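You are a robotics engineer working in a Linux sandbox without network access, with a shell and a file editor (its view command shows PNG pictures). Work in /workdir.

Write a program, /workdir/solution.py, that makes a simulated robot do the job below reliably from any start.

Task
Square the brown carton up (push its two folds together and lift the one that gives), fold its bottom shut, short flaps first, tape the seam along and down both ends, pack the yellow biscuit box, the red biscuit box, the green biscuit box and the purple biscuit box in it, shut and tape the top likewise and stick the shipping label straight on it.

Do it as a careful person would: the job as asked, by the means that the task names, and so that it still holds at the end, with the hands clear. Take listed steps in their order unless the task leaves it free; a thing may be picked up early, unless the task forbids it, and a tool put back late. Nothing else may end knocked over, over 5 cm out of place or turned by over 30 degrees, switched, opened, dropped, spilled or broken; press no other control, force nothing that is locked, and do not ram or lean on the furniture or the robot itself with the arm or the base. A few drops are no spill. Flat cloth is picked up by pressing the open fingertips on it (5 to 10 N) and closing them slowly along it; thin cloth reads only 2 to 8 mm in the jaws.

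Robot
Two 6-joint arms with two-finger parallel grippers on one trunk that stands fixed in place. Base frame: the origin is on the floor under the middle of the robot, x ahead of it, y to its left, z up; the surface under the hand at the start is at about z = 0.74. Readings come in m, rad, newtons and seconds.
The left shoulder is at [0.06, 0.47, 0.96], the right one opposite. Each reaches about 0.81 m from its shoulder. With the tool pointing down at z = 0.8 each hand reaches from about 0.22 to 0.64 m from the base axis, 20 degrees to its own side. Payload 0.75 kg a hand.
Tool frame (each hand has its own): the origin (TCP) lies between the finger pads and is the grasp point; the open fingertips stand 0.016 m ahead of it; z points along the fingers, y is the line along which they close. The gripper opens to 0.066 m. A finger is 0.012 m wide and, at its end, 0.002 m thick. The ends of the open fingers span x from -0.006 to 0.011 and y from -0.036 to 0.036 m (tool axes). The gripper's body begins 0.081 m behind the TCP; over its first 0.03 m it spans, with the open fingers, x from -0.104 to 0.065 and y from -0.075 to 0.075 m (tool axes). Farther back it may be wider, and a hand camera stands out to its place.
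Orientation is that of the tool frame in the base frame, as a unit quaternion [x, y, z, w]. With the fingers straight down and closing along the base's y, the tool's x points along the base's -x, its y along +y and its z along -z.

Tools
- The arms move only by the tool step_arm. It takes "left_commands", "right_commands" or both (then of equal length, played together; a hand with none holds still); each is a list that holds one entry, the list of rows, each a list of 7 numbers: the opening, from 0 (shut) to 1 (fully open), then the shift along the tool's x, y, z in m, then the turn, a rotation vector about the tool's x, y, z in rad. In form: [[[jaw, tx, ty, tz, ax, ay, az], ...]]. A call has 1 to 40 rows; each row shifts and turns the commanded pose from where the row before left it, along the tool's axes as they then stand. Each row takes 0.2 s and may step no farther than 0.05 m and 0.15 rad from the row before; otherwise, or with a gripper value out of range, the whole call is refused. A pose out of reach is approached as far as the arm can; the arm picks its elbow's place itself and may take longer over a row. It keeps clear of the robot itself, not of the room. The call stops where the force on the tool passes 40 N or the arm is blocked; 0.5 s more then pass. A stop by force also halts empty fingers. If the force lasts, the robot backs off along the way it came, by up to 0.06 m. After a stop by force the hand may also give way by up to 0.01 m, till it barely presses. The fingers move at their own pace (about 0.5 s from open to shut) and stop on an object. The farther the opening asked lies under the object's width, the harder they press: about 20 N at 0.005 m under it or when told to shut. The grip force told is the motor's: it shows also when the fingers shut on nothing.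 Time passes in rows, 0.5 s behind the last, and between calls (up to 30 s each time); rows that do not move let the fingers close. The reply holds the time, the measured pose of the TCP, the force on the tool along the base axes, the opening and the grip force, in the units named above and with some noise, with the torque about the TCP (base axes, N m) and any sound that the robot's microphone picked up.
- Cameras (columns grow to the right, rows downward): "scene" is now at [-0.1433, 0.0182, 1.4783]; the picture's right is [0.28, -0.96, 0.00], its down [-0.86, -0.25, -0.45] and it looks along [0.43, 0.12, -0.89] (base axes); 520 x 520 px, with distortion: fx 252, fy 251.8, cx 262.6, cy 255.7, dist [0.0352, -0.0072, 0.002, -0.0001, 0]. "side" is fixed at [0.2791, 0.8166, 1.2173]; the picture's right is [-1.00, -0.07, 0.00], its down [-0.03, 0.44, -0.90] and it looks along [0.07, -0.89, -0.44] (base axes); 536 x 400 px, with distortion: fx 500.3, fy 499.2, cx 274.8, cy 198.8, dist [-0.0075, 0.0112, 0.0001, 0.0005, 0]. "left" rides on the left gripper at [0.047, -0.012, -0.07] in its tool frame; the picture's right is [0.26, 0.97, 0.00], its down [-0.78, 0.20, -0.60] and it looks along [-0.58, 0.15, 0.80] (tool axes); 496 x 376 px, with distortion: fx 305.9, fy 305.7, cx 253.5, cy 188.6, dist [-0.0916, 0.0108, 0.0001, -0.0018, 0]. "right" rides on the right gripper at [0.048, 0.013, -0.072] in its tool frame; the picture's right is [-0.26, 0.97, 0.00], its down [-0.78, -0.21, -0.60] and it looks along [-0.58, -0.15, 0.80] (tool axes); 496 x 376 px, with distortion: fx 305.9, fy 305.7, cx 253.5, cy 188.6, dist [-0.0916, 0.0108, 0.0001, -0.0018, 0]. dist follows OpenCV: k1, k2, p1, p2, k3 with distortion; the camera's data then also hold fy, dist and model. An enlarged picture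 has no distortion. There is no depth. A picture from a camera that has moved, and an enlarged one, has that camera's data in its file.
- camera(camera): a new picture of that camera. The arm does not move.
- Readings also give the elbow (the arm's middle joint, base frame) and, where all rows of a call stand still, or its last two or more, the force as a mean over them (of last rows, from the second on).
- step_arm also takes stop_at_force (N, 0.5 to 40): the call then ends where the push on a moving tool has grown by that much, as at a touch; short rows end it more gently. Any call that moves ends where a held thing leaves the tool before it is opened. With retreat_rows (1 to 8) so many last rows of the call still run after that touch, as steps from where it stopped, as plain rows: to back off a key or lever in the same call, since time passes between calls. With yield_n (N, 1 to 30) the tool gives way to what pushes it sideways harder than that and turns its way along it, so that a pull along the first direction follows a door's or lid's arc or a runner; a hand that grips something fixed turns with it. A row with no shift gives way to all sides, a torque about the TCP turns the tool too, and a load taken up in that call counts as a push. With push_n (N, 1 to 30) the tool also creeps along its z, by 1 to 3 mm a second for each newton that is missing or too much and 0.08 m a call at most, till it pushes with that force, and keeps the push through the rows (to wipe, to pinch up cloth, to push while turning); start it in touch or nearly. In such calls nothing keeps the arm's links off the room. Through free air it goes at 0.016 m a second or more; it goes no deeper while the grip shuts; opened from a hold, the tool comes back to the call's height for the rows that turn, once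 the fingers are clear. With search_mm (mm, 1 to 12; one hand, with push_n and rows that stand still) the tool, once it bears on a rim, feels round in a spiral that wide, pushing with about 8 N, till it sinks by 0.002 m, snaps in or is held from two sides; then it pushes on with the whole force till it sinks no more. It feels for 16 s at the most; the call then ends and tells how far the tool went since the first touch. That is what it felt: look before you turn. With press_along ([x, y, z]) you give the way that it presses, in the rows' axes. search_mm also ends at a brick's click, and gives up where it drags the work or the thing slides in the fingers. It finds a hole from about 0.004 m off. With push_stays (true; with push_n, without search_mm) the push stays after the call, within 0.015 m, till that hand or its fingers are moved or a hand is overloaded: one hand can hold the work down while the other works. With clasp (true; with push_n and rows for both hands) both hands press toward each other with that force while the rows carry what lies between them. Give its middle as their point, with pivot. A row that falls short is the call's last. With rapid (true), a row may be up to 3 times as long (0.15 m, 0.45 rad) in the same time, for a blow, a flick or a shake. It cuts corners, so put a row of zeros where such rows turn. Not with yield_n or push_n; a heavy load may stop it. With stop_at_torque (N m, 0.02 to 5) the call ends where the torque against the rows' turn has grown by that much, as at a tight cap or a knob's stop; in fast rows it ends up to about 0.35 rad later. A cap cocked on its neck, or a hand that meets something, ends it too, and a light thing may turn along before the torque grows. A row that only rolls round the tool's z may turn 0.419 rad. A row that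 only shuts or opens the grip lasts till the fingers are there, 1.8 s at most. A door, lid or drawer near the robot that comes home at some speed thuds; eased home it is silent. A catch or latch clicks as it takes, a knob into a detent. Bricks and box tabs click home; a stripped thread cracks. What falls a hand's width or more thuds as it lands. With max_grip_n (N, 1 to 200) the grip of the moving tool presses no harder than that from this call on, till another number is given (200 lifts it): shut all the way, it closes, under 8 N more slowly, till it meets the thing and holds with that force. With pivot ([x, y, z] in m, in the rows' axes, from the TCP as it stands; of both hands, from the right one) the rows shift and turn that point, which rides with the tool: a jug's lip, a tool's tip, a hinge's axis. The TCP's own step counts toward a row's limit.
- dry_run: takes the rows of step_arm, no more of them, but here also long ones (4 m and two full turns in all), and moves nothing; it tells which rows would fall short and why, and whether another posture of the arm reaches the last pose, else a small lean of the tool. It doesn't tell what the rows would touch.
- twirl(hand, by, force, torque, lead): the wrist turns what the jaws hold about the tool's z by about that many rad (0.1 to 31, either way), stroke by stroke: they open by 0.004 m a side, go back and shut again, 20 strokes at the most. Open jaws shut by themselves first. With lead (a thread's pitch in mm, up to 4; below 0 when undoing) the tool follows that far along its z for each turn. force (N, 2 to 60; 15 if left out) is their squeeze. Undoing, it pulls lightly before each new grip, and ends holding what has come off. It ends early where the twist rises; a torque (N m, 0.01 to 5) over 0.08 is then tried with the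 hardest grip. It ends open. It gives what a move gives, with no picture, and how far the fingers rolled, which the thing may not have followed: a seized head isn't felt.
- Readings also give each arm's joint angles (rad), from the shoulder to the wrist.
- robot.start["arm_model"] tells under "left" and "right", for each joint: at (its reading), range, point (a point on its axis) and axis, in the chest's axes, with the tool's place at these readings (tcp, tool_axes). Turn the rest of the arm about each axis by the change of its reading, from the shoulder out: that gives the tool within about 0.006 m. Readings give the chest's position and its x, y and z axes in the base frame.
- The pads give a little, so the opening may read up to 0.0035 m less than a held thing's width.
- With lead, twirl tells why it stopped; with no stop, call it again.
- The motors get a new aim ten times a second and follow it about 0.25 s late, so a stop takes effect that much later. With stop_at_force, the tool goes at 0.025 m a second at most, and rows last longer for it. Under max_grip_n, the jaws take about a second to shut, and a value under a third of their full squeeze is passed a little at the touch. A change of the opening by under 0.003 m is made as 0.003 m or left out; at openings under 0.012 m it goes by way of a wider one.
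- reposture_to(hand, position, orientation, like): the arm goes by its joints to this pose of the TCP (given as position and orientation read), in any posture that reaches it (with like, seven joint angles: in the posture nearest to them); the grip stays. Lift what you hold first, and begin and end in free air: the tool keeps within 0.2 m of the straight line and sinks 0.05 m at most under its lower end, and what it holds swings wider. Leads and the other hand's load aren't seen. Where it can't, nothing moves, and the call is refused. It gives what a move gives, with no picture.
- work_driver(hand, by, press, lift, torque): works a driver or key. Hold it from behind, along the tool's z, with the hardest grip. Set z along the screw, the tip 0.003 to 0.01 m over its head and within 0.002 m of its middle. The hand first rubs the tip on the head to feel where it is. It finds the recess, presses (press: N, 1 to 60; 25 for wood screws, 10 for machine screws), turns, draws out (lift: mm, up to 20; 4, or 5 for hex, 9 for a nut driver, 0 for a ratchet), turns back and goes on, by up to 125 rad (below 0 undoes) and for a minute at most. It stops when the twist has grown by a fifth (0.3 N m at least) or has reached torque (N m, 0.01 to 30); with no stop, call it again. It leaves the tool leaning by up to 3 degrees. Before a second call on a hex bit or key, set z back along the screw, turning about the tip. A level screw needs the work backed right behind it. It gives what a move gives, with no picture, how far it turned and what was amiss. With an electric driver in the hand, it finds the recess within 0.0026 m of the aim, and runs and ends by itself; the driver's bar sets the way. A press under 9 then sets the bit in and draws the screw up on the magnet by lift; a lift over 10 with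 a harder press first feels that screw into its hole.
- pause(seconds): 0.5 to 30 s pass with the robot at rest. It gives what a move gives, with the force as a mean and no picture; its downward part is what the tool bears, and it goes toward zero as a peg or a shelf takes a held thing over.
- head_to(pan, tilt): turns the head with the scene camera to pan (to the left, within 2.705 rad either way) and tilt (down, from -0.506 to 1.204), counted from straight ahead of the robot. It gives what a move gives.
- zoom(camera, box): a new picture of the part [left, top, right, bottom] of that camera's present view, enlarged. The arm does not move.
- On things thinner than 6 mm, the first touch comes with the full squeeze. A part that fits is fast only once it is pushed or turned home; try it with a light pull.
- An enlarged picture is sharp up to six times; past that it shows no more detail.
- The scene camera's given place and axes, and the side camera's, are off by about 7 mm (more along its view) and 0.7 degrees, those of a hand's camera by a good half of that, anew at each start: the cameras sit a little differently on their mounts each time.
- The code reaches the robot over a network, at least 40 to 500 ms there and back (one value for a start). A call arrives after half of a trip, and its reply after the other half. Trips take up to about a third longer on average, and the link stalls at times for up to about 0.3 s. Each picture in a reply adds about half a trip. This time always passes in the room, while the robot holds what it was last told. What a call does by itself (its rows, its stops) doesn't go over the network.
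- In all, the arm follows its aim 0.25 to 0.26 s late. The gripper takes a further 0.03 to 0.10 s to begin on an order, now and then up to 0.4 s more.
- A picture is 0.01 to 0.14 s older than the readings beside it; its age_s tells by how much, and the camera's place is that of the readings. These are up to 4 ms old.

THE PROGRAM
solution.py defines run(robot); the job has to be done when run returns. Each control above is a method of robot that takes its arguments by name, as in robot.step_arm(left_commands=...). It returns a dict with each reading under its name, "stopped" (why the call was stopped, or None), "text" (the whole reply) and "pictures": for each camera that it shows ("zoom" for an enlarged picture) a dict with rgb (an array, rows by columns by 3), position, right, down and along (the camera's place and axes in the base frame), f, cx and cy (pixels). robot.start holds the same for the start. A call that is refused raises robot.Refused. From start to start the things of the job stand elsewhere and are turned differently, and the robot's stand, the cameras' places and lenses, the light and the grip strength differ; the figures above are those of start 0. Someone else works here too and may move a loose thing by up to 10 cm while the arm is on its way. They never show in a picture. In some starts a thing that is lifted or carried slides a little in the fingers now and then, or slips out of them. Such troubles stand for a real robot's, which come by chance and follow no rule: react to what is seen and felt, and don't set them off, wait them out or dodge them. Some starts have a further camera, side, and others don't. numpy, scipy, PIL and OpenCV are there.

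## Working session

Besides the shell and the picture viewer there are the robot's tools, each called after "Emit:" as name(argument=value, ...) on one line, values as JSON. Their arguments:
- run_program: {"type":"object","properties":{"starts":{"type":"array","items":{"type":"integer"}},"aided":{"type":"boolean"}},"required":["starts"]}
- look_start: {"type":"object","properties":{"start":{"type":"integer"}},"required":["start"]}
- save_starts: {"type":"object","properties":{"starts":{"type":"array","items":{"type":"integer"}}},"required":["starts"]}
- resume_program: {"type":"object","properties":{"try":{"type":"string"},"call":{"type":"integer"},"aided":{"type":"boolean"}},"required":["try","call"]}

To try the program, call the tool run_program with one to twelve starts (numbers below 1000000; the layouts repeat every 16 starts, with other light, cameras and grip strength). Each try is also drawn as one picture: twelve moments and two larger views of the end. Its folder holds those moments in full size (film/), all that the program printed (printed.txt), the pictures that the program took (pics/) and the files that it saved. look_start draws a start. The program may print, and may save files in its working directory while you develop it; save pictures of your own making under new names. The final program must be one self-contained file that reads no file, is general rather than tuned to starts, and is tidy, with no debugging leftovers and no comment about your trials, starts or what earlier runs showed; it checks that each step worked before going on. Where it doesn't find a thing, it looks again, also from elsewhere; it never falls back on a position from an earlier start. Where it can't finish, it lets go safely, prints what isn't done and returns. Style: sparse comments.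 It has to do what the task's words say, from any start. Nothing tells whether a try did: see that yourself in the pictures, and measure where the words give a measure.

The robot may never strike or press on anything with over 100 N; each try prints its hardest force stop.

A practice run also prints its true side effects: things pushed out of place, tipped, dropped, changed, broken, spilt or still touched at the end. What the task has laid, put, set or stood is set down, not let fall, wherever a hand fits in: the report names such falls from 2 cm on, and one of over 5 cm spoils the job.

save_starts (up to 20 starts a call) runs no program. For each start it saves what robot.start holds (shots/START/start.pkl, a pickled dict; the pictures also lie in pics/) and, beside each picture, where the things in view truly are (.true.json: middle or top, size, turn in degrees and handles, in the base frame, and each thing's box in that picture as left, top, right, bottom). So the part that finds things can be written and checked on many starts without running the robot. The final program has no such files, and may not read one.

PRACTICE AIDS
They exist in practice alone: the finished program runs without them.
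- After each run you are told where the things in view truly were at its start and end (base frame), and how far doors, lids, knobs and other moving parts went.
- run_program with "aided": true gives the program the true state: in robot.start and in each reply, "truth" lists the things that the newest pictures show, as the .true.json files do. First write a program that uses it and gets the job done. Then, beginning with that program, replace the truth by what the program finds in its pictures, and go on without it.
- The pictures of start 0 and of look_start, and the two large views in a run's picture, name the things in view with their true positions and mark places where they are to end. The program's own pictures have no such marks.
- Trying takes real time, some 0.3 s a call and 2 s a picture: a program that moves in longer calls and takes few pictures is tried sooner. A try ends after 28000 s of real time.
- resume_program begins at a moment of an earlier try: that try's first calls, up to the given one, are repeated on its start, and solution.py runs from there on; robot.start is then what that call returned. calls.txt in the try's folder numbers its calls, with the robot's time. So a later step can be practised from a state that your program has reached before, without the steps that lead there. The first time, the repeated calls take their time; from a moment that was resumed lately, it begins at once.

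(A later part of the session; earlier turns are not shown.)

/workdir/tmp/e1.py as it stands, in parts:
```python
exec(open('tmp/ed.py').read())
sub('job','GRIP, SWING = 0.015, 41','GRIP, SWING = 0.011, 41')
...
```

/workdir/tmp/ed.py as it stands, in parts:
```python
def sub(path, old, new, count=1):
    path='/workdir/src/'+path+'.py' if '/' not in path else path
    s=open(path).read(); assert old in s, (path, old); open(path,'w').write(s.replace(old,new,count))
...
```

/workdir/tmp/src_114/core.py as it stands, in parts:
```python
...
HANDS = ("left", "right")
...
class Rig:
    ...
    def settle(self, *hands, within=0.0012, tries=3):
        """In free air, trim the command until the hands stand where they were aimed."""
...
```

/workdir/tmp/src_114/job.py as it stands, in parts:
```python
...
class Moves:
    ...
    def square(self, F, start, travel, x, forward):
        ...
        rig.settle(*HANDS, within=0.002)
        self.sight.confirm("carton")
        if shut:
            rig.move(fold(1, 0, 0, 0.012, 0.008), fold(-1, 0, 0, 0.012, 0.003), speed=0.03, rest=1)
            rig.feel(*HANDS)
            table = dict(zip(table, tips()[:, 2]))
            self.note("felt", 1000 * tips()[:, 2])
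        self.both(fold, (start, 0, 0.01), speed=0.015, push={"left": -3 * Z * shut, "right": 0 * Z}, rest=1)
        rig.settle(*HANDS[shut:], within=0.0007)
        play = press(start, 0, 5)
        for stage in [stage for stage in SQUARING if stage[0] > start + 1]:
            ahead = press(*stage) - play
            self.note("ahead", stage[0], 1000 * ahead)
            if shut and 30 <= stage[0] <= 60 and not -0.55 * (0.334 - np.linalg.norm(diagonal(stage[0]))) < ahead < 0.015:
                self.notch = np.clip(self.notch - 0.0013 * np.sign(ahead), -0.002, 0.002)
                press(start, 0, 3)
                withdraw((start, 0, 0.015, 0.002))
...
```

View /workdir/tmp/m.png

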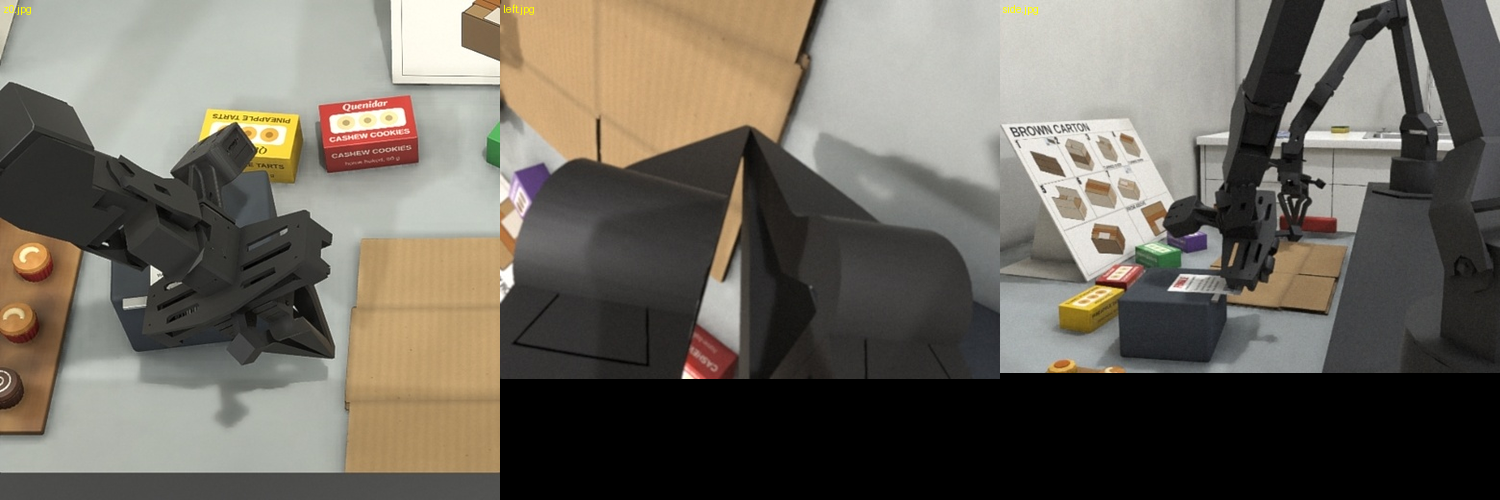

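```bash
cd /workdir; python3 - <<'E'
exec(open('tmp/ed.py').read())
sub('job','''rig.settle(*HANDS[shut:], within=0.0007)''','''rig.settle(*["right"] if shut else HANDS, within=0.0007)''')
E
grep -n "\[[a-z_ ]*[<>][^]]*\]\|\] \* [a-z(]" src/job.py src/plan.py src/sight.py src/room.py src/core.py | grep -v "note(" | cut -c1-210; ./B 'watch=True, tries=2, stop=2'
```

```text
src/job.py:360:        onward = [(rest, v, 0, 0.003) for v in np.linspace(1, 2, 5)] * (middle is not goal) + [(rest, 2)]
src/plan.py:87:            back = -rig.goal(hand)[:3, 2] * (not rig.load[hand])
src/plan.py:166:            goal, = self.plan(rehearse, [(T,) for T in [F] * bool(abs(yaw_of(F)) < 9 and 0.3 < F[0, 3] < 0.36) + goals])
src/sight.py:300:        gaps = ["seam"] * int(bare(self.zoom(C[:3, 3], 0.14), [[0, y, 0.003] for y in steps(-0.09, 0.09, 0.01)]))
src/room.py:93:    return min([most] + [lo[2] + most - TABLE] * table + [b.gap(P) for b in blocks if b.meets(lo, hi)])
src/room.py:99:    if a[4] * b[4] < 0:
src/core.py:312:        steps = {h: s[1:] + s[-1:] * (rise + 1 - len(s)) for h, s in steps.items()}
src/core.py:313:        pushes = {h: list(np.linspace(a, b, len(steps[h]) + 1)[1:]) + [b] * rest for h, (a, b) in pushes.items()}
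src/core.py:314:        self.play({h: s + s[-1:] * rest for h, s in steps.items()}, pushes)
```

Emit:
run_program(starts=[70,73], aided=true)

```text
start 70: the program ran to its end; ended at 330 s after 217 calls; force stops 0; side effects: none; picture: runs/116_start70/film.png
truly, at the start (base frame, m): brown carton middle [0.367, -0.024, 0.742], turned -114.0 degrees; yellow biscuit box middle [0.523, 0.175, 0.756], turned 85.0 degrees; brown carton inside top [0.331, -0.008, 0.811], turned -114.0 degrees; red biscuit box middle [0.538, 0.074, 0.756], turned -81.0 degrees; green biscuit box middle [0.541, -0.07, 0.756], turned -31.0 degrees; purple biscuit box middle [0.534, -0.194, 0.756], turned -35.0 degrees; shipping label middle [0.345, 0.192, 0.815], turned -82.0 degrees; label feeder middle [0.382, 0.197, 0.777], turned -82.0 degrees; cashew cookie middle [0.399, 0.337, 0.759], turned 51.0 degrees; baked pineapple tart middle [0.457, 0.337, 0.759], turned -43.0 degrees; cashew cookie middle [0.341, 0.337, 0.759], turned 4.0 degrees; brown carton back wall middle [0.313, -0.147, 0.75], turned to 178.0 degrees (shut 90.0, open 0.0); brown carton back top flap middle [0.386, -0.179, 0.75], turned to 0.0 degrees (shut 90.0, open 0.0); chocolate tart middle [0.283, 0.337, 0.759], turned -90.0 degrees; brown carton back bottom flap middle [0.239, -0.115, 0.75], turned to 0.0 degrees (shut 90.0, open 0.0); chocolate tart middle [0.399, 0.395, 0.759], turned 51.0 degrees
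truly, at the end (base frame, m): brown carton middle [0.333, -0.139, 0.742], turned -78.0 degrees; yellow biscuit box middle [0.523, 0.175, 0.756], turned 85.0 degrees; brown carton inside top [0.294, -0.147, 0.811], turned -78.0 degrees; red biscuit box middle [0.538, 0.074, 0.756], turned -81.0 degrees; green biscuit box middle [0.541, -0.07, 0.756], turned -31.0 degrees; purple biscuit box middle [0.534, -0.194, 0.756], turned -35.0 degrees; shipping label middle [0.345, 0.192, 0.815], turned -82.0 degrees; cashew cookie middle [0.283, 0.453, 0.759], turned -90.0 degrees; tiffin handle middle [0.32, 0.595, 0.769], turned -90.0 degrees; baked pineapple tart middle [0.341, 0.453, 0.759], turned 51.0 degrees; black thumb nut middle [0.25, 0.563, 0.749], turned -90.0 degrees; baked pineapple tart middle [0.283, 0.395, 0.759], turned 4.0 degrees; chocolate tart middle [0.341, 0.395, 0.759], turned -43.0 degrees; chocolate tart middle [0.399, 0.453, 0.759], turned 4.0 degrees; chocolate tart middle [0.283, 0.337, 0.759], turned -90.0 degrees; chocolate tart middle [0.399, 0.395, 0.759], turned 51.0 degrees
truly, parts that move: brown carton back wall turns from 90 (shut) to 0 (open) degrees: 178 at the start, 45 to 178 on the way, 90.7 at the end; brown carton back top flap turns from 90 (shut) to 0 (open) degrees: 0 at the start, 0 to 0 on the way, 0 at the end; brown carton back bottom flap turns from 90 (shut) to 0 (open) degrees: 0 at the start, 0 to 1.5 on the way, 1.5 at the end; brown carton right bottom flap turns from 90 (shut) to 0 (open) degrees: -0 at the start, -0 to -0 on the way, -0 at the end; brown carton front top flap turns from 90 (shut) to 0 (open) degrees: 0 at the start, 0 to 0 on the way, 0 at the end; brown carton left wall turns from 90 (shut)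 to 0 (open) degrees: 2 at the start, 2 to 135 on the way, 89.3 at the end; brown carton left bottom flap turns from 90 (shut) to 0 (open) degrees: 0 at the start, -0.6 to 0 on the way, -0.6 at the end; brown carton front bottom flap turns from 90 (shut) to 0 (open) degrees: 0 at the start, 0 to 1.3 on the way, 1.3 at the end

start 73: the program ran to its end; ended at 244 s after 161 calls; force stops 0; side effects: none; picture: runs/116_start73/film.png
truly, at the start (base frame, m): brown carton middle [0.333, -0.03, 0.742], turned -92.0 degrees; yellow biscuit box middle [0.448, 0.117, 0.756], turned -18.0 degrees; brown carton inside top [0.294, -0.028, 0.811], turned -92.0 degrees; red biscuit box middle [0.585, 0.002, 0.756], turned 97.0 degrees; green biscuit box middle [0.578, -0.109, 0.756], turned 19.0 degrees; purple biscuit box middle [0.591, -0.203, 0.756], turned -3.0 degrees; shipping label middle [0.541, 0.221, 0.815], turned -87.0 degrees; brown carton left wall middle [0.334, 0.003, 0.748], turned to 2.0 degrees (shut 90.0, open 0.0); brown carton left bottom flap middle [0.258, 0.006, 0.748], turned to 0.0 degrees (shut 90.0, open 0.0); brown carton left top flap middle [0.411, 0.0, 0.748], turned to 0.0 degrees (shut 90.0, open 0.0); chocolate tart middle [0.333, 0.337, 0.759], turned -90.0 degrees; brown carton front bottom flap middle [0.253, -0.027, 0.742], turned to 0.0 degrees (shut 90.0, open 0.0); cashew cookie middle [0.391, 0.337, 0.759], turned 4.0 degrees; brown carton front top flap middle [0.413, -0.033, 0.742], turned to 0.0 degrees (shut 90.0, open 0.0); cashew cookie middle [0.449, 0.337, 0.759], turned 51.0 degrees; label feeder middle [0.579, 0.223, 0.777], turned -87.0 degrees
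truly, at the end (base frame, m): brown carton middle [0.331, -0.093, 0.742], turned -92.0 degrees; yellow biscuit box middle [0.448, 0.117, 0.756], turned -18.0 degrees; brown carton inside top [0.291, -0.091, 0.811], turned -92.0 degrees; red biscuit box middle [0.585, 0.002, 0.756], turned 97.0 degrees; green biscuit box middle [0.578, -0.109, 0.756], turned 19.0 degrees; purple biscuit box middle [0.591, -0.203, 0.756], turned -3.0 degrees; shipping label middle [0.541, 0.221, 0.815], turned -87.0 degrees; cashew cookie middle [0.333, 0.453, 0.759], turned -90.0 degrees; black thumb nut middle [0.3, 0.563, 0.749], turned -90.0 degrees; tiffin handle middle [0.37, 0.595, 0.769], turned -90.0 degrees; baked pineapple tart middle [0.333, 0.395, 0.759], turned 4.0 degrees; baked pineapple tart middle [0.391, 0.453, 0.759], turned 51.0 degrees; chocolate tart middle [0.391, 0.395, 0.759], turned -43.0 degrees; chocolate tart middle [0.333, 0.337, 0.759], turned -90.0 degrees; chocolate tart middle [0.449, 0.453, 0.759], turned 4.0 degrees; cashew cookie middle [0.391, 0.337, 0.759], turned 4.0 degrees
truly, parts that move: brown carton left wall turns from 90 (shut) to 0 (open) degrees: 2 at the start, 2 to 135 on the way, 79.9 at the end; brown carton left bottom flap turns from 90 (shut) to 0 (open) degrees: 0 at the start, 0 to 0 on the way, 0 at the end; brown carton left top flap turns from 90 (shut) to 0 (open) degrees: 0 at the start, 0 to 0 on the way, 0 at the end; brown carton front bottom flap turns from 90 (shut) to 0 (open) degrees: 0 at the start, 0 to 0.3 on the way, 0.3 at the end; brown carton front top flap turns from 90 (shut) to 0 (open) degrees: 0 at the start, 0 to 0.1 on the way, 0.1 at the end; brown carton back bottom flap turns from 90 (shut)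 to 0 (open) degrees: 0 at the start, 0 to 0 on the way, 0 at the end; brown carton back wall turns from 90 (shut) to 0 (open) degrees: 178 at the start, 45 to 178 on the way, 100.1 at the end; brown carton right bottom flap turns from 90 (shut) to 0 (open) degrees: -0 at the start, -0 to -0 on the way, -0 at the end
```

```bash
cd /workdir && ls runs | tail -20 && wc -l src/*.py
```

```text
111_start59
111_start61
111_start63
112_start54
113_start54
114_start64
114_start65
114_start66
114_start68
114_start69
114_start70
114_start72
114_start73
114_start75
114_start76
114_start78
114_start79
115_start70
116_start70
116_start73
   415 src/core.py
   138 src/dev.py
    31 src/exp.py
   161 src/eye.py
   701 src/job.py
   441 src/plan.py
   217 src/room.py
   445 src/sight.py
  2549 total
```

```bash
cd /workdir && cut -c1-220 runs/116_start70/log.txt | head -120
```

```text
## step 0 finding the things try 0 call 0 t=0 real=0
  12 see gun [0.428 -0.328 -1.1] 0.68 
  14 see feeder [0.345 0.192 7.92] 0.68 true [0.345, 0.192, 0.815] -82.0 0
  20 see green [0.544 -0.0699 149 0] 0.92 err [3 0] 0
  22 see purple [0.537 -0.195 145 0] 0.72 err [3 -1] -0
  24 see carton [0.367 -0.0246 -23.5 3.05] 0.75 ?
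  26 see board [0.618 -0.15 -0.813] 0.43 
  102 see gun [0.428 -0.328 -1.1] 0.68 
  103 see feeder [0.345 0.192 7.93] 0.68 true [0.345, 0.192, 0.815] -82.0 0
  106 see green [0.544 -0.07 149 0] 0.93 err [3 -0] 0
  107 see purple [0.537 -0.195 145 0] 0.72 err [3 -1] -0
  108 see carton [0.367 -0.0245 -23.7 3.19] 0.76 ?
  110 see board [0.618 -0.15 -0.817] 0.43 
  align right 12 0.941 [-4.12 -3.9 -1.38]
## step 1 squaring the carton try 0 call 111 t=130 real=118
  119 see carton [0.367 -0.0243 -23.7 3.31] 0.75 ?
  rated drag 0.98 [(0.367 -0.024 -24) (0.320 -0.020 0) 0 0.015]
  short [-10.2 -5.23] [5.16 -1.56] 2.51 7.74
  short [-6.06 -4.31] [3.72 -0.581] 2.51 7.74
  short [-3.04 -3.19] [2.52 -0.347] 2.51 7.74
  143 see carton [0.323 -0.0183 -1.06 2.94] 0.79 ?
  short [-4.04 -2.61] [0.471 -0.515] 2.88 7.69
  short [-3.97 -2.61] [0.777 -0.0266] 2.88 7.69
  short [0.295 -1.39] [1.19 1.17] 2.88 7.69
  169 see carton [0.319 -0.0188 0.499 2.85] 0.79 ?
  rated square 0.57 [(0.319 -0.019 0) 2 0.09 -0.035 27]
  felt [6.59 1.82]
  ahead 6 -0.163
  ahead 7.5 0.231
  ahead 13 -0.106
  ahead 20 -0.585
  198 30: lag [-3 -1 -1] [-1 1 -1] o 0.0 66.0 0.307 -0.030 4 th30 
  ahead 30 -0.259
  ahead 45 2.04
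  ahead 60 5.28
  202 75: lag [-2 2 -4] [1 0 -1] o 0.0 66.0 0.305 -0.086 6 th73 
  ahead 75 4.75
  ahead 90 5.26
  ahead 105 4.39
  ahead 120 1.03
  207 137: lag [-1 -10 13] [-6 8 2] o 0.0 66.0 0.310 -0.161 8 th135 tilt17 z0.840 
  ahead 137 -21.7
  217 see carton [0.333 -0.139 11.7 89.2] 0.72 ?
## step 2 standing it bottom up try 0 call 217 t=329 real=223
!! CRASH SystemError('stop') [('carry_out', 2365), ('job_note', 2482)]
```

```bash
cd /workdir && sed -n 1,330p src/job.py
```

```text
NOSE = np.array([0.243, 0, -0.029])
GRIP, SWING = 0.011, 41
UPSIDE_DOWN, RIGHT_WAY_UP = TABLE + WALL + FLAP, TABLE + WALL + 0.0015
GUN_WEIGHT = 3.6 * Z
# The end walls' angle, the tilt that keeps the left one off the hand, and the squeeze that the creases need.
SQUARING = ((6, 0, 8), (7.5, 0, 20), (13, 0, 19), (20, 0, 13), (30, 0, 12), (45, 0, 11), (60, 0, 9),
            (75, 3, 8), (90, 8, 7), (105, 15, 6.5), (120, 25, 6), (137, 36, 6.5))
# Ways to take a box: tilt, side tilt, yaw, offset along it and which end is which.
PACKING = ranked(lambda tilt, side, yaw, offset, end: abs(tilt - 18) + 1.2 * abs(side) + 1.2 * abs(yaw) - 600 * offset,
                 (18, 10, 25), (0, -8, 8, -15, 15), (0, -10, 10), (0.018, 0.011), (0, 180))
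FETCHING = ranked(lambda tilt, side, yaw, offset, end: 0.3 * abs(tilt - 15) + 1.2 * abs(side) + 1.2 * abs(yaw) + 300 * abs(offset),
                  (15, 0, 25, 35), (0, -10, 10, -20, 20), (0, -12, 12), (0, -0.02, 0.02), (0, 180))


def leaning(outward, forward=0.0):
    """Fingers down and closing along y, the wrist leant to the left and toward the robot."""
    return turn(Y, -forward) @ turn(X, -outward) @ DOWN


def inward(s, pitch):
    """Fingers pointing in from the left (s = 1) or right end, closing across, the camera block on top."""
    return aim([0, -s * cos(pitch), -sin(pitch)], -s * X)


def upright(R):
    return R if R[2, 0] < 0 else R @ turn(Z, 180)


def gun_grip(swing):
    """The tool in the frame of the gun, which has swung by this much from the fingers' line."""
    return frame(aim([cos(swing), 0, sin(swing)], Y), [GRIP, 0, 0]) @ frame(None, [-0.004, 0, -0.012])


def carrying(lean):
    return frame(turn(Z, 25) @ leaning(0, lean), [0.34, -0.43, 1.13])


def gun_at(C, H, y, z, lean, x=0.0):
    """The hand with grip H on the gun whose roller is at (x, y, z), leaning further where the arm would be at full stretch."""
    for lean in range(lean, lean - 12, -2):
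        G = np.column_stack([[0, -sin(lean), -cos(lean)], [0, cos(lean), -sin(lean)], X])
        T = C @ frame(G, np.array([x, y, z]) - G @ ROLLER) @ H
        if np.linalg.norm(at(T, -WRIST * Z) - SHOULDER["right"]) < 0.598:
            break
    return T


def body(C, flaps=0.0):
    """The standing carton as a block, with this much of its flaps above C."""
    return part(C, [0, 0, (TABLE - C[2, 3] + flaps) / 2], [2 * WIDE + 0.006, 2 * LONG + 0.006, C[2, 3] - TABLE + flaps])


def squeeze(T, force):
    """Both hands' push toward each other along the y of T."""
    return {hand: -s * force * T[:3, 1] for hand, s in SIGNS}


def above_end(C):
    return lambda s, up, tilt: C @ tip_at([0.005, s * (LONG + 0.0015), up], leaning(0, tilt))


def pincer(pitch, yaw, depth):
    """Fingertips at the origin, closing up and down."""
    R = turn(Z, yaw) @ aim([cos(pitch), 0, -sin(pitch)], Z)
    return tip_at(depth * unit(R[:, 2] * [1, 1, 0]), R)


def dabber(L, x, z):
    return L @ tip_at([x, 0, z], upright(aim([-cos(60), 0, -sin(60)], Y)))


def hold(grip):
    """A box in the tool's frame once it has lined up with the pads."""
    B = inv(grip)
    return frame(aim(B[:3, 2] * [1, 0, 1], np.sign(B[1, 1]) * Y), B[:3, 3] * [1, 0, 1])


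def descent(T):
    """The way down to a box, from higher up if it lies on another."""
    return [shifted(T, 0.07 * Z - 0.02 * T[:3, 2] if T[2, 3] < TABLE + 0.06 else 0.14 * Z), shifted(T, 0.025 * Z), T]


def has_room(hand, T, others, spare=0.012):
    return (max(map(slack, postures(hand, T)), default=-1) > 0.04 and gap(hand_points(T, 1), others) > 0.004
            and gap(at(T, BODY), others) > spare and best_posture(hand, descent(T))[0] > 0.04)


def grips(box, others, ways, spare=0.012):
    """The hands that can take a box, each with its pose in the box's frame, best first."""
    hands = sorted(HANDS, key=lambda h: np.linalg.norm(box.T[:3, 3] - SHOULDER[h]))
    for tilt, side, yaw, offset, end in ways:
        depth = 0.0135 + 0.0002 * abs(side)
        grip = frame(turn(Z, end)) @ tip_at([offset, 0, box.half[2] - depth], turn(Z, yaw) @ turn(X, side) @ leaning(0, tilt))
        yield from ((hand, grip) for hand in hands if has_room(hand, box.T @ grip, others, spare))


class Moves:
    """The hands' movements; with a rehearsal for a rig, they are only thought through."""

    def __init__(self, rig, sight):
        self.rig, self.sight, self.grip, self.notch, self.plans = rig, sight, gun_grip(SWING), 0.0005, {}

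    def trial(self, floor):
        trial = copy.copy(self)
        trial.rig = Rehearsal(self.rig, floor)
        trial.sight = Foresight(trial.rig, self.sight)
        return trial

    def rating(self, step, choice, floor=0.0):
        """How much room a step leaves, less something for each box in its way; no lower than floor."""
        trial = self.trial(floor)
        try:
            step(trial, *choice)
        except Failed:
            return floor
        return trial.rig.rating - 0.1 * len(trial.rig.in_the_way)

    def choose(self, step, choices):
        """The choice with the best rating, and that rating; early ones are preferred."""
        best, merit, handicap = None, self.rig.floor, 0.0
        for choice in choices:
            handicap += 0.006 * (merit > 0.2)
            if merit + handicap >= 0.9:
                break
            value = self.rating(step, choice, merit + handicap) - handicap
            if value > merit + 1e-6:
                best, merit = choice, value
        self.note(f"rated {step.__name__} {merit:.2f}", best)
        if best is None:
            raise Failed("the hands have no room for it")
        return best, merit

    def plan(self, step, choices):
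        """Choose, but keep to an earlier plan as long as it holds."""
        key = step.__qualname__, len(choices)
        choice, promise = self.plans.get(key, (None, 0))
        least = max(0.4, promise - 0.15, self.rig.floor)
        if not (choice and any(all(map(np.allclose, choice, c)) for c in choices) and self.rating(step, choice, least) > least):
            self.plans[key] = self.choose(step, choices)
        return self.plans[key][0]

    def perform(self, step, choices):
        return step(self, *self.choose(step, choices)[0])

    def both(self, pose, *steps, **options):
        """Play pose(s, *step) with the left hand (s = 1) and the right."""
        return self.rig.move(*[[pose(s, *np.atleast_1d(step)) for step in steps] for _, s in SIGNS], **options)

    def enter_both(self, pose, *steps):
        for hand, s in SIGNS:
            self.rig.enter(hand, [pose(s, *np.atleast_1d(step)) for step in steps])

    def jaws(self, width, rest=1):
        self.rig.move(jaw={h: width for h in HANDS}, rest=rest)

    def pinch_both(self):
        self.jaws(0, rest=2)
        self.note("pinched")
        for hand in HANDS:
            self.rig.check_grip(hand, "flap", 0.001, 0.005)

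    def note(self, *what):
        pass

    def lift_off(self, hand):
        self.rig.go(hand, push=np.zeros(3))
        self.rig.go(hand, shifted(self.rig.goal(hand), 0.04 * Z), speed=0.1)

    def drag(self, F, goal, x, bulge):
        """Press two fingertips on the flat carton and slide it to goal."""
        rig, offset = self.rig, {1: 0 * Z, -1: 0 * Z}

        def carton(share):
            return shifted(blend(F, goal, share), bulge * sin(180 * share) * Y)

        def finger(s, share, up=0.0):
            T = carton(share)
            return tip_at(at(T, [x, 0.095 * s - 0.017, 0.007 + up]) + offset[s], T[:3, :3] @ leaning(6 * s, 6))

        for share in (1, 0.7, 0.4):
            rig.fits(part(carton(share), [0, -WIDE, 0.005], [0.227, 0.325, 0.01]))
        self.jaws(0, rest=0)
        self.enter_both(finger, (0, 0.07), 0, 0.5, 1, (1, 0.07))
        self.both(finger, (0, 0.018), speed=0.08, rest=1)
        rig.settle(*HANDS, within=0.002)
        self.sight.confirm("carton")
        self.both(finger, (0, 0.006), speed=0.03, rest=1)
        rig.feel(*HANDS)
        offset = {s: (rig.tip(hand)[2] - TABLE - 0.007) * Z for hand, s in SIGNS}
        self.both(finger, 0, speed=0.015, push=dict.fromkeys(HANDS, -7 * Z), rest=1)
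        wanted = {s: at(finger(s, 1), TIP * Z) - rig.lag(hand) for hand, s in SIGNS}
        self.both(finger, 0.25, 0.5, 0.75, 1, speed=0.05, spin=0.25, rest=1)
        for _ in range(3):
            short = {s: (wanted[s] - rig.tip(hand)) * [1, 1, 0] for hand, s in SIGNS}
            self.note("short", 1000 * short[1][:2], 1000 * short[-1][:2], 1000 * offset[1][2], 1000 * offset[-1][2])
            if max(map(np.linalg.norm, short.values())) < 0.0015:
                break
            offset = {s: offset[s] + np.clip(short[s], -0.008, 0.008) for s in short}
            self.both(finger, 1, speed=0.03, rest=1)
        offset = {s: offset[s] * Z for s in offset}
        self.both(finger, (1, 0.015), speed=0.05, push=dict.fromkeys(HANDS, 0 * Z))
        self.both(finger, (1, 0.07))

    def square(self, F, start, travel, x, forward):
        """Push the two folds together, lift the right one and take the end walls well past upright; it moves right by travel."""
        rig, table, shut = self.rig, {1: 0.0, -1: 0.0}, start < 10

        def fold(s, angle, tilt=0.0, back=0.0, up=0.0, roll=0.0):
            y, z = s * back - LONG - travel * (cos(start) - cos(min(angle, 90))), table[s] + up + 0.003
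            if s > 0:
                R = leaning(max(34, angle - tilt - 45), forward) @ turn(Z, roll)
                return F @ tip_at([x, y + 2 * LONG * cos(tilt), z + 2 * LONG * sin(tilt) - (0.003 if angle < 30 else 0.0015)], R, -0.0015)
            p = [0, y - 2 * WIDE * cos(angle - tilt), z + 2 * WIDE * sin(angle - tilt) + self.notch]
            return F @ tip_at(p, leaning(-max(14, tilt + 8)), -0.033)

        def tips():
            return np.array([at(inv(F) @ rig.pose(hand), [0, side, TIP]) for hand, side in zip(HANDS, (-0.0015, -0.033))])

        def diagonal(angle):
            return 2 * np.array([0, LONG + WIDE * cos(angle), -WIDE * sin(angle)])

        def press(angle, tilt, force):
            """Returns by how much the fingertips are nearer to each other than the folds should be."""
            along, down = F[:3, :3] @ turn(X, tilt) @ unit(diagonal(angle)), Z * (tilt > 0)
            push = {"left": -force * along - down - 3 * Z * (angle < 30), "right": force * along - down}
            self.both(fold, (angle, tilt), speed=0.05, push=push)
            if angle in (30, 75, 137): self.note(f"{angle}")
            return np.linalg.norm(diagonal(angle)) - np.linalg.norm(np.subtract(*tips()))

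        def withdraw(*way):
            self.both(fold, *way, speed=0.04, push=squeeze(F, 0))
            self.both(fold, (way[-1][0], 0, 0.04, 0.05), speed=0.1)
            rig.park()

        rig.move(jaw={"left": 0, "right": 1})
        self.enter_both(fold, (start, 0, 0.012, 0.1), (start, 0, 0.012))
        self.both(fold, (start, 0, 0.012, 0.018), speed=0.08, rest=1)
        rig.settle(*HANDS, within=0.002)
        self.sight.confirm("carton")
        if shut:
            rig.move(fold(1, 0, 0, 0.012, 0.008), fold(-1, 0, 0, 0.012, 0.003), speed=0.03, rest=1)
            rig.feel(*HANDS)
            table = dict(zip(table, tips()[:, 2]))
            self.note("felt", 1000 * tips()[:, 2])
        self.both(fold, (start, 0, 0.01), speed=0.015, push={"left": -3 * Z * shut, "right": 0 * Z}, rest=1)
        rig.settle(*["right"] if shut else HANDS, within=0.0007)
        play = press(start, 0, 5)
        for stage in [stage for stage in SQUARING if stage[0] > start + 1]:
            ahead = press(*stage) - play
            self.note("ahead", stage[0], 1000 * ahead)
            if shut and 30 <= stage[0] <= 60 and not -0.55 * (0.334 - np.linalg.norm(diagonal(stage[0]))) < ahead < 0.015:
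                self.notch = np.clip(self.notch - 0.0013 * np.sign(ahead), -0.002, 0.002)
                press(start, 0, 3)
                withdraw((start, 0, 0.015, 0.002))
                raise Failed("the carton did not open")
        rig.pause(6)
        for stage in ((120, 21, 4), (105, 11, 2), (90, 3, 0)):
            press(*stage)
        rig.fits(part(F, [0, -travel * cos(start), 0.07], [0.227, 0.21, 0.14]))
        # A corner of a leaning fingertip can wedge in the crease; rolling the hand twists it out.
        roll = min(1.5 * forward, 30)
        withdraw((88, 0, 0.002, 0.002, roll), (82, 0, 0.006, 0.002, roll), (78, 0, 0.03, 0.002))
        return F @ frame(None, [0, -travel * cos(start), 0])

    def stand(self, K, C, pitch=41):
        """Take the lying carton by the short flaps at its near end and stand it with that end up."""
        rig = self.rig
        end = C @ frame(np.column_stack([Y, X, -Z]), [0, 0, -WALL / 2])
        R = aim([0, -cos(pitch), sin(pitch)], X)
        R = R if R[1, 0] < 0 else R @ turn(Z, 180)

        def carton(share, up):
            T = blend(K, end, share)
            if up:
                T[2, 3] = TABLE + up + (end[2, 3] - TABLE) * sin(90 * share) + 0.07 * cos(90 * share) + 0.02 * sin(180 * share)
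            return T

        def pinch(s, share, back=0.0, up=0.0):
            return carton(share, up) @ tip_at(np.array([s * (LONG + 0.0015), 0.0022 * (pitch - 36), -0.094]) - back * R[:, 2], R)

        way = [(v, 0, 0.012) for v in np.linspace(0, 1, 12)] + [(1,)]
        self.jaws(0.7, rest=0)
        self.enter_both(pinch, (0, 0.06, 0.07), (0, 0.042), (0,), *way)
        self.sight.confirm("carton")
        self.both(pinch, (0, 0.042), rest=1)
        rig.settle(*HANDS, within=0.002)
        self.both(pinch, (0,), speed=0.06, rest=1)
        self.pinch_both()
        for share in np.linspace(0, 1, 6):
            rig.fits(part(carton(share, 0.012), [0, 0, (end[2, 3] - TABLE - 0.1135) / 2], [0.206, 0.14, end[2, 3] - TABLE + 0.1135]))
        self.both(pinch, *way[:-1], speed=0.1)
        self.both(pinch, (1,), speed=0.03, rest=1)
        self.jaws(0.6, rest=2)
        self.both(above_end(C), (0.07, -35), (0.11, -10), speed=0.12)
        rig.park()

    def flare(self, C, start):
        """While the left hand holds the carton down, bend its far flap outward to make room for packing."""
        rig = self.rig

        def pinch(angle, back=0.0):
            R = upright(inward(-1, 45))
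            return C @ frame(turn(Y, angle), [WIDE, 0, 0]) @ tip_at(np.array([0.0015, -0.035, 0.05]) - back * R[:, 2], R)

        bend = [pinch(a) for a in np.linspace(start, 75, 7)]
        grasp = [above_end(C)(1, up, tilt) for up, tilt in ((0.11, -20), (0.048, -20))]
        rig.move(jaw={"left": 0.6, "right": 0.5})
        rig.enter("left", grasp)
        rig.enter("right", [pinch(start, 0.05)] + bend + [pinch(40, 0.05)])
        rig.settle(*HANDS, within=0.002)
        self.sight.confirm("carton")
        rig.move(grasp[1], bend[0], speed=0.06, rest=1)
        self.pinch_both()
        rig.fits(part(C, [0.03, 0, 0.03], [0.2, 0.206, 0.07]))
        rig.move(push={"left": -10 * Z})
        rig.go("right", bend, spin=0.4, rest=1)
        self.note("bent")
        rig.pause(15)
        rig.go("right", [pinch(55), pinch(40)], spin=0.4, rest=1)
        rig.move(jaw={"left": 0.6, "right": 0.4}, push={"left": 0 * Z}, rest=2)
        rig.move(grasp[0], pinch(40, 0.05), speed=0.1)
        rig.park()

    def short_flaps(self, C):
        """Fold both short flaps far in and hold them until their creases have set; returns whether both went all the way."""
        def finger(s, angle, r=0.046, up=0.0):
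            p = [0.013, s * (LONG + 0.0015 - r * sin(angle)), r * cos(angle) - 0.0035 + up]
            return C @ tip_at(p, leaning(s * np.interp(angle, (30, 80, 100, 140), (12.5, 17, 17, 12.5)), 8))
```

```bash
cd /workdir && sed -n 1,215p src/plan.py
```

```text
def apart(A, B):
    """The distance between two places of the carton, a degree counting as two millimetres."""
    return np.linalg.norm((A - B)[:2, 3]) + 0.002 * abs(wrap(yaw_of(A) - yaw_of(B)))


def taping_places(C, xs=(), ys=steps(-0.075, 0.015, 0.015), yaws=(30, 24, 36)):
    """Places for the standing carton, beginning with those where the gun is worked most easily."""
    usual = 0.37 if C[2, 3] < UPSIDE_DOWN else 0.32
    xs = xs if len(xs) else usual + steps(-0.012, 0.024, 0.012)
    best = ranked(lambda x, y, yaw: abs(x - usual) + abs(y + 0.03) + 0.002 * abs(yaw - 30), xs, ys, yaws)
    return [(flat(x, y, C[2, 3], yaw),) for x, y, yaw in best]


class Job(Moves):
    """The steps of the job; each looks first, so it can be begun again after a mishap."""

    def __init__(self, rig, sight):
        super().__init__(rig, sight)
        self.C, self.G, self.next, self.flaps, self.creased = None, None, None, OPEN, False
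        self.packed, self.top, self.stack, self.needed, self.label_yaw = set(), None, 0.038, [], None

    def prepare(self):
        """Find the things, and use them to measure the true geometry of both arms."""
        rig, sight = self.rig, self.sight
        rig.room["unknown"] = Block(flat(0.45, 0, TABLE + 0.04, 0), [0.55, 1.4, 0.08])
        self.jaws(1.0, rest=0)
        self.rig.park()
        sight.align_head()
        self.survey()
        del rig.room["unknown"]
        before, middle, shots = dict(sight.seen), at(self.C, [0.09, -0.05, 0.01]), {}
        for hand, s in SIGNS:
            shots[hand] = [sight.shoot(hand, q) for q in sight.lookouts(hand, middle + 0.04 * s * Y)]
            self.rig.park(hand)
        self.survey()
        things = [b for name, parts in sight.seen.items() for a, b in zip(before[name], parts) if apart(a.T, b.T) < 0.01]
        for hand, arm in rig.arms.items():
            sight.align_hand(hand, shots[hand], things, middle)
            arm.goal = pose_for(hand, arm.q)

    def survey(self):
        self.G = self.sight.gun()
        self.sight.label()
        for name in BISCUITS:
            self.sight.biscuit(name)
        self.C, _ = self.sight.unsquared(self.C)
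        self.sight.surroundings()

    def look(self, C=None, *flaps):
        self.C, self.flaps = self.sight.standing(self.C if C is None else C, *flaps or [self.flaps])
        return self.C

    def find_gun(self):
        """Where the gun lies; if it has been moved, so is, for the most part, the place where it belongs."""
        left_at, G = self.sight.seen.get("gun"), self.sight.gun()
        if left_at and apart(left_at[0].T, G) > 0.03:
            self.G = blend(self.G, G, 0.65)
        return G

    def watch(self):
        """Look for the things again that are no longer where they were."""
        finders = {name: partial(self.sight.biscuit, name) for name in BISCUITS} | {"gun": self.find_gun, "feeder": self.sight.label}
        for name, find in finders.items():
            try:
                self.sight.confirm(name, 0.012)
            except (Failed, KeyError):
                with suppress(Failed):
                    find()

    def recover(self):
        """After a mishap: stop pushing, put down what is still held and take the hands away."""
        rig = self.rig
        with suppress(Failed):
            rig.move(push=dict.fromkeys(HANDS, 0 * Z), rest=2)
        rig.room.pop("shut carton", None)
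        for hand, arm in rig.arms.items():
            if rig.opening(hand) < 0.012 or arm.jaw > 0:
                rig.load[hand] = []
            with suppress(Failed):
                if hand == "left" and self.label_yaw is not None:
                    rig.go(hand, jaw=0, rest=3)
                elif not rig.load[hand]:
                    rig.go(hand, jaw=np.clip((rig.opening(hand) + 0.015) / 0.066, 0.3, 1), rest=2)
        for hand in HANDS:
            back = -rig.goal(hand)[:3, 2] * (not rig.load[hand])
            for away in (0.02 * Z + 0.05 * back, 0.05 * Z):
                with suppress(Failed):
                    rig.go(hand, shifted(rig.goal(hand), away), speed=0.08)
        for hand in 2 * sorted(HANDS, key=lambda h: not rig.load[h]):
            with suppress(Failed):
                if rig.load[hand] and rig.load[hand][0].colour:
                    self.put_down(hand, self.taken_at)
                elif rig.load[hand]:
                    rig.enter(hand, carrying(SWING))
                    self.put_gun_back()
                rig.park(hand)

    def around(self, *but):
        return [block for name, block in self.rig.room.items() if name not in but]

    def make_room(self, *work):
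        """Think the work through, and set aside the boxes that stand in its way."""
        for _ in range(len(BISCUITS) + 1):
            trial = self.trial(self.rig.floor)
            for step in work:
                step(trial)
            earlier, self.needed = self.needed, self.needed + trial.rig.swept
            if not trial.rig.in_the_way:
                return
            fixed = self.around(*BISCUITS) + [trial.rig.room["carton"]]
            if not all(self.set_aside(name, fixed, np.vstack(self.needed)) for name in sorted(trial.rig.in_the_way)):
                if not earlier and len(work) == 1:
                    raise Failed("there is no free place for the boxes")
                work, self.needed = work[:1], []

    def set_aside(self, name, fixed, needed):
        """Move a box off the needed points, to where the fixed things leave room to take it again; False if there is no such place."""
        box, others = self.sight.biscuit(name), self.around(name)
        ways = list(islice(grips(box, others, FETCHING), 6))
        if not ways:
            return False
        places = ranked(lambda x, y, yaw: np.hypot(x - box.T[0, 3], y - box.T[1, 3]) + 0.001 * abs(yaw),
                        steps(0.24, 0.62, 0.01), steps(round(self.G[1, 3], 2) + 0.03, 0.36, 0.01), (0, -30, 30, -60, 60, 90))
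        free = [Block(flat(x, y, box.T[2, 3], yaw), 2 * box.half, name) for x, y, yaw in places]
        free = [there for there in free if gap(there.points(), others, False) > 0.01 and there.gap(needed) > 0.012]
        for onward, there in product((PACKING[:24], FETCHING[:40]), free):
            if apart(there.T, box.T) > 0.02 and any(grips(there, fixed, onward)):
                for (hand, grip), end in product(ways, (0, 180)):
                    T = there.T @ frame(turn(Z, end)) @ inv(hold(grip))
                    if has_room(hand, T, others):
                        self.note("aside", name, hand, there.T)
                        self.pick(name, hand, grip)
                        self.put_down(hand, T)
                        self.sight.last[name][:3] = place_of(there.T)
                        self.rig.park(hand)
                        self.sight.biscuit(name)
                        return True
        return False

    def square_up(self):
        def open_up(job, F):
            job.rig.fits(part(F, [0, -WIDE * cos(angle), 0.005], [0.227, 0.191 + 0.134 * cos(angle), 0.01]))
            usual = np.clip(F[1, 3] + 0.1, 0.02, 0.12)
            ways = ranked(lambda travel, hand: abs(travel - usual) + abs(hand[0]) + 0.002 * hand[1],
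                          (0.03, 0.06, 0.09, 0.12), ((0, 0), (-0.025, 0), (-0.025, 15), (-0.025, 21), (-0.025, 27), (-0.035, 27)))
            job.C = job.perform(Job.square, [(F, angle, travel, *hand) for travel, hand in ways])

        def bring(job, goal):
            xs = [x for x in (0, 0.03, 0.06, 0.09) if at(F, [x, -WIDE, 0])[0] > 0.26]
            job.perform(Job.drag, [(F, goal, x, bulge) for bulge in (0, 0.015, 0.03, -0.015) for x in xs])
            job.rig.park()

        def rehearse(job, goal):
            open_up(job, goal)
            if apart(goal, F) > 0.01:
                bring(job, goal)
            job.bottom_up()

        F, angle = self.sight.unsquared(self.C)
        if angle < 10:
            goals = [flat(x, round(F[1, 3], 2) + dy, TABLE, yaw)
                     for x, dy, yaw in product((0.335, 0.32, 0.35, 0.308), steps(-0.06, 0.13, 0.01), (0, -6))]
            goals.sort(key=lambda T: apart(T, F) + 2 * abs(T[0, 3] - 0.335) + 0.004 * abs(yaw_of(T)))
            goal, = self.plan(rehearse, [(T,) for T in [F] * bool(abs(yaw_of(F)) < 9 and 0.3 < F[0, 3] < 0.36) + goals])
            for _ in range(3):
                if apart(goal, F) > 0.012 or apart(goal, F) > 0.003 and self.rating(rehearse, (F,)) < 0.35:
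                    bring(self, goal)
                    F, angle = self.sight.unsquared(goal)
                    self.watch()
        self.C = F
        if angle < 74:
            open_up(self, F)
            self.C, angle = self.sight.unsquared(self.C, 85)
        if angle < 74:
            raise Failed("the carton did not stay open")

    def stand_up(self, bottom, places, then=None):
        """Stand the lying carton at the first place that leaves room for what follows."""
        def stand(job, C, pitch):
            job.next = C
            job.stand(lying_frame(F, angle), C, pitch)
            job.look(C, OPEN)

        def rehearse(job, C, pitch):
            stand(job, C, pitch)
            if then:
                then(job)

        if self.next is not None and self.sight.has_become(standing_parts(self.next)):
            self.look(self.next, OPEN)
        else:
            F, angle = self.sight.lying(self.C, 85, bottom)
            stand(self, *self.plan(rehearse, [(C, pitch) for C in places for pitch in (41, 35)]))

    def bottom_up(self):
        places = ranked(lambda x, y: abs(x - 0.305) + abs(y + 0.025), (0.29, 0.305, 0.32), steps(-0.085, 0.02, 0.015))
        self.stand_up(OPEN, [flat(x, y, UPSIDE_DOWN, 0) for x, y in places])

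    def fold(self):
        """Fold the upper flaps, short ones first, and leave the carton where it can be taped."""
        def bend_at(job, middle):
            job.long_flaps(C, bent, middle, middle)

        def fold_long(job, D):
            job.perform(Job.long_flaps, [(C, bent, D, D), (C, bent, middle, D)])
            job.rig.park()
            job.look(D, AJAR)

        def rehearse(job, D):
            job.C = D
            job.tape_here()
            fold_long(job, D)
```

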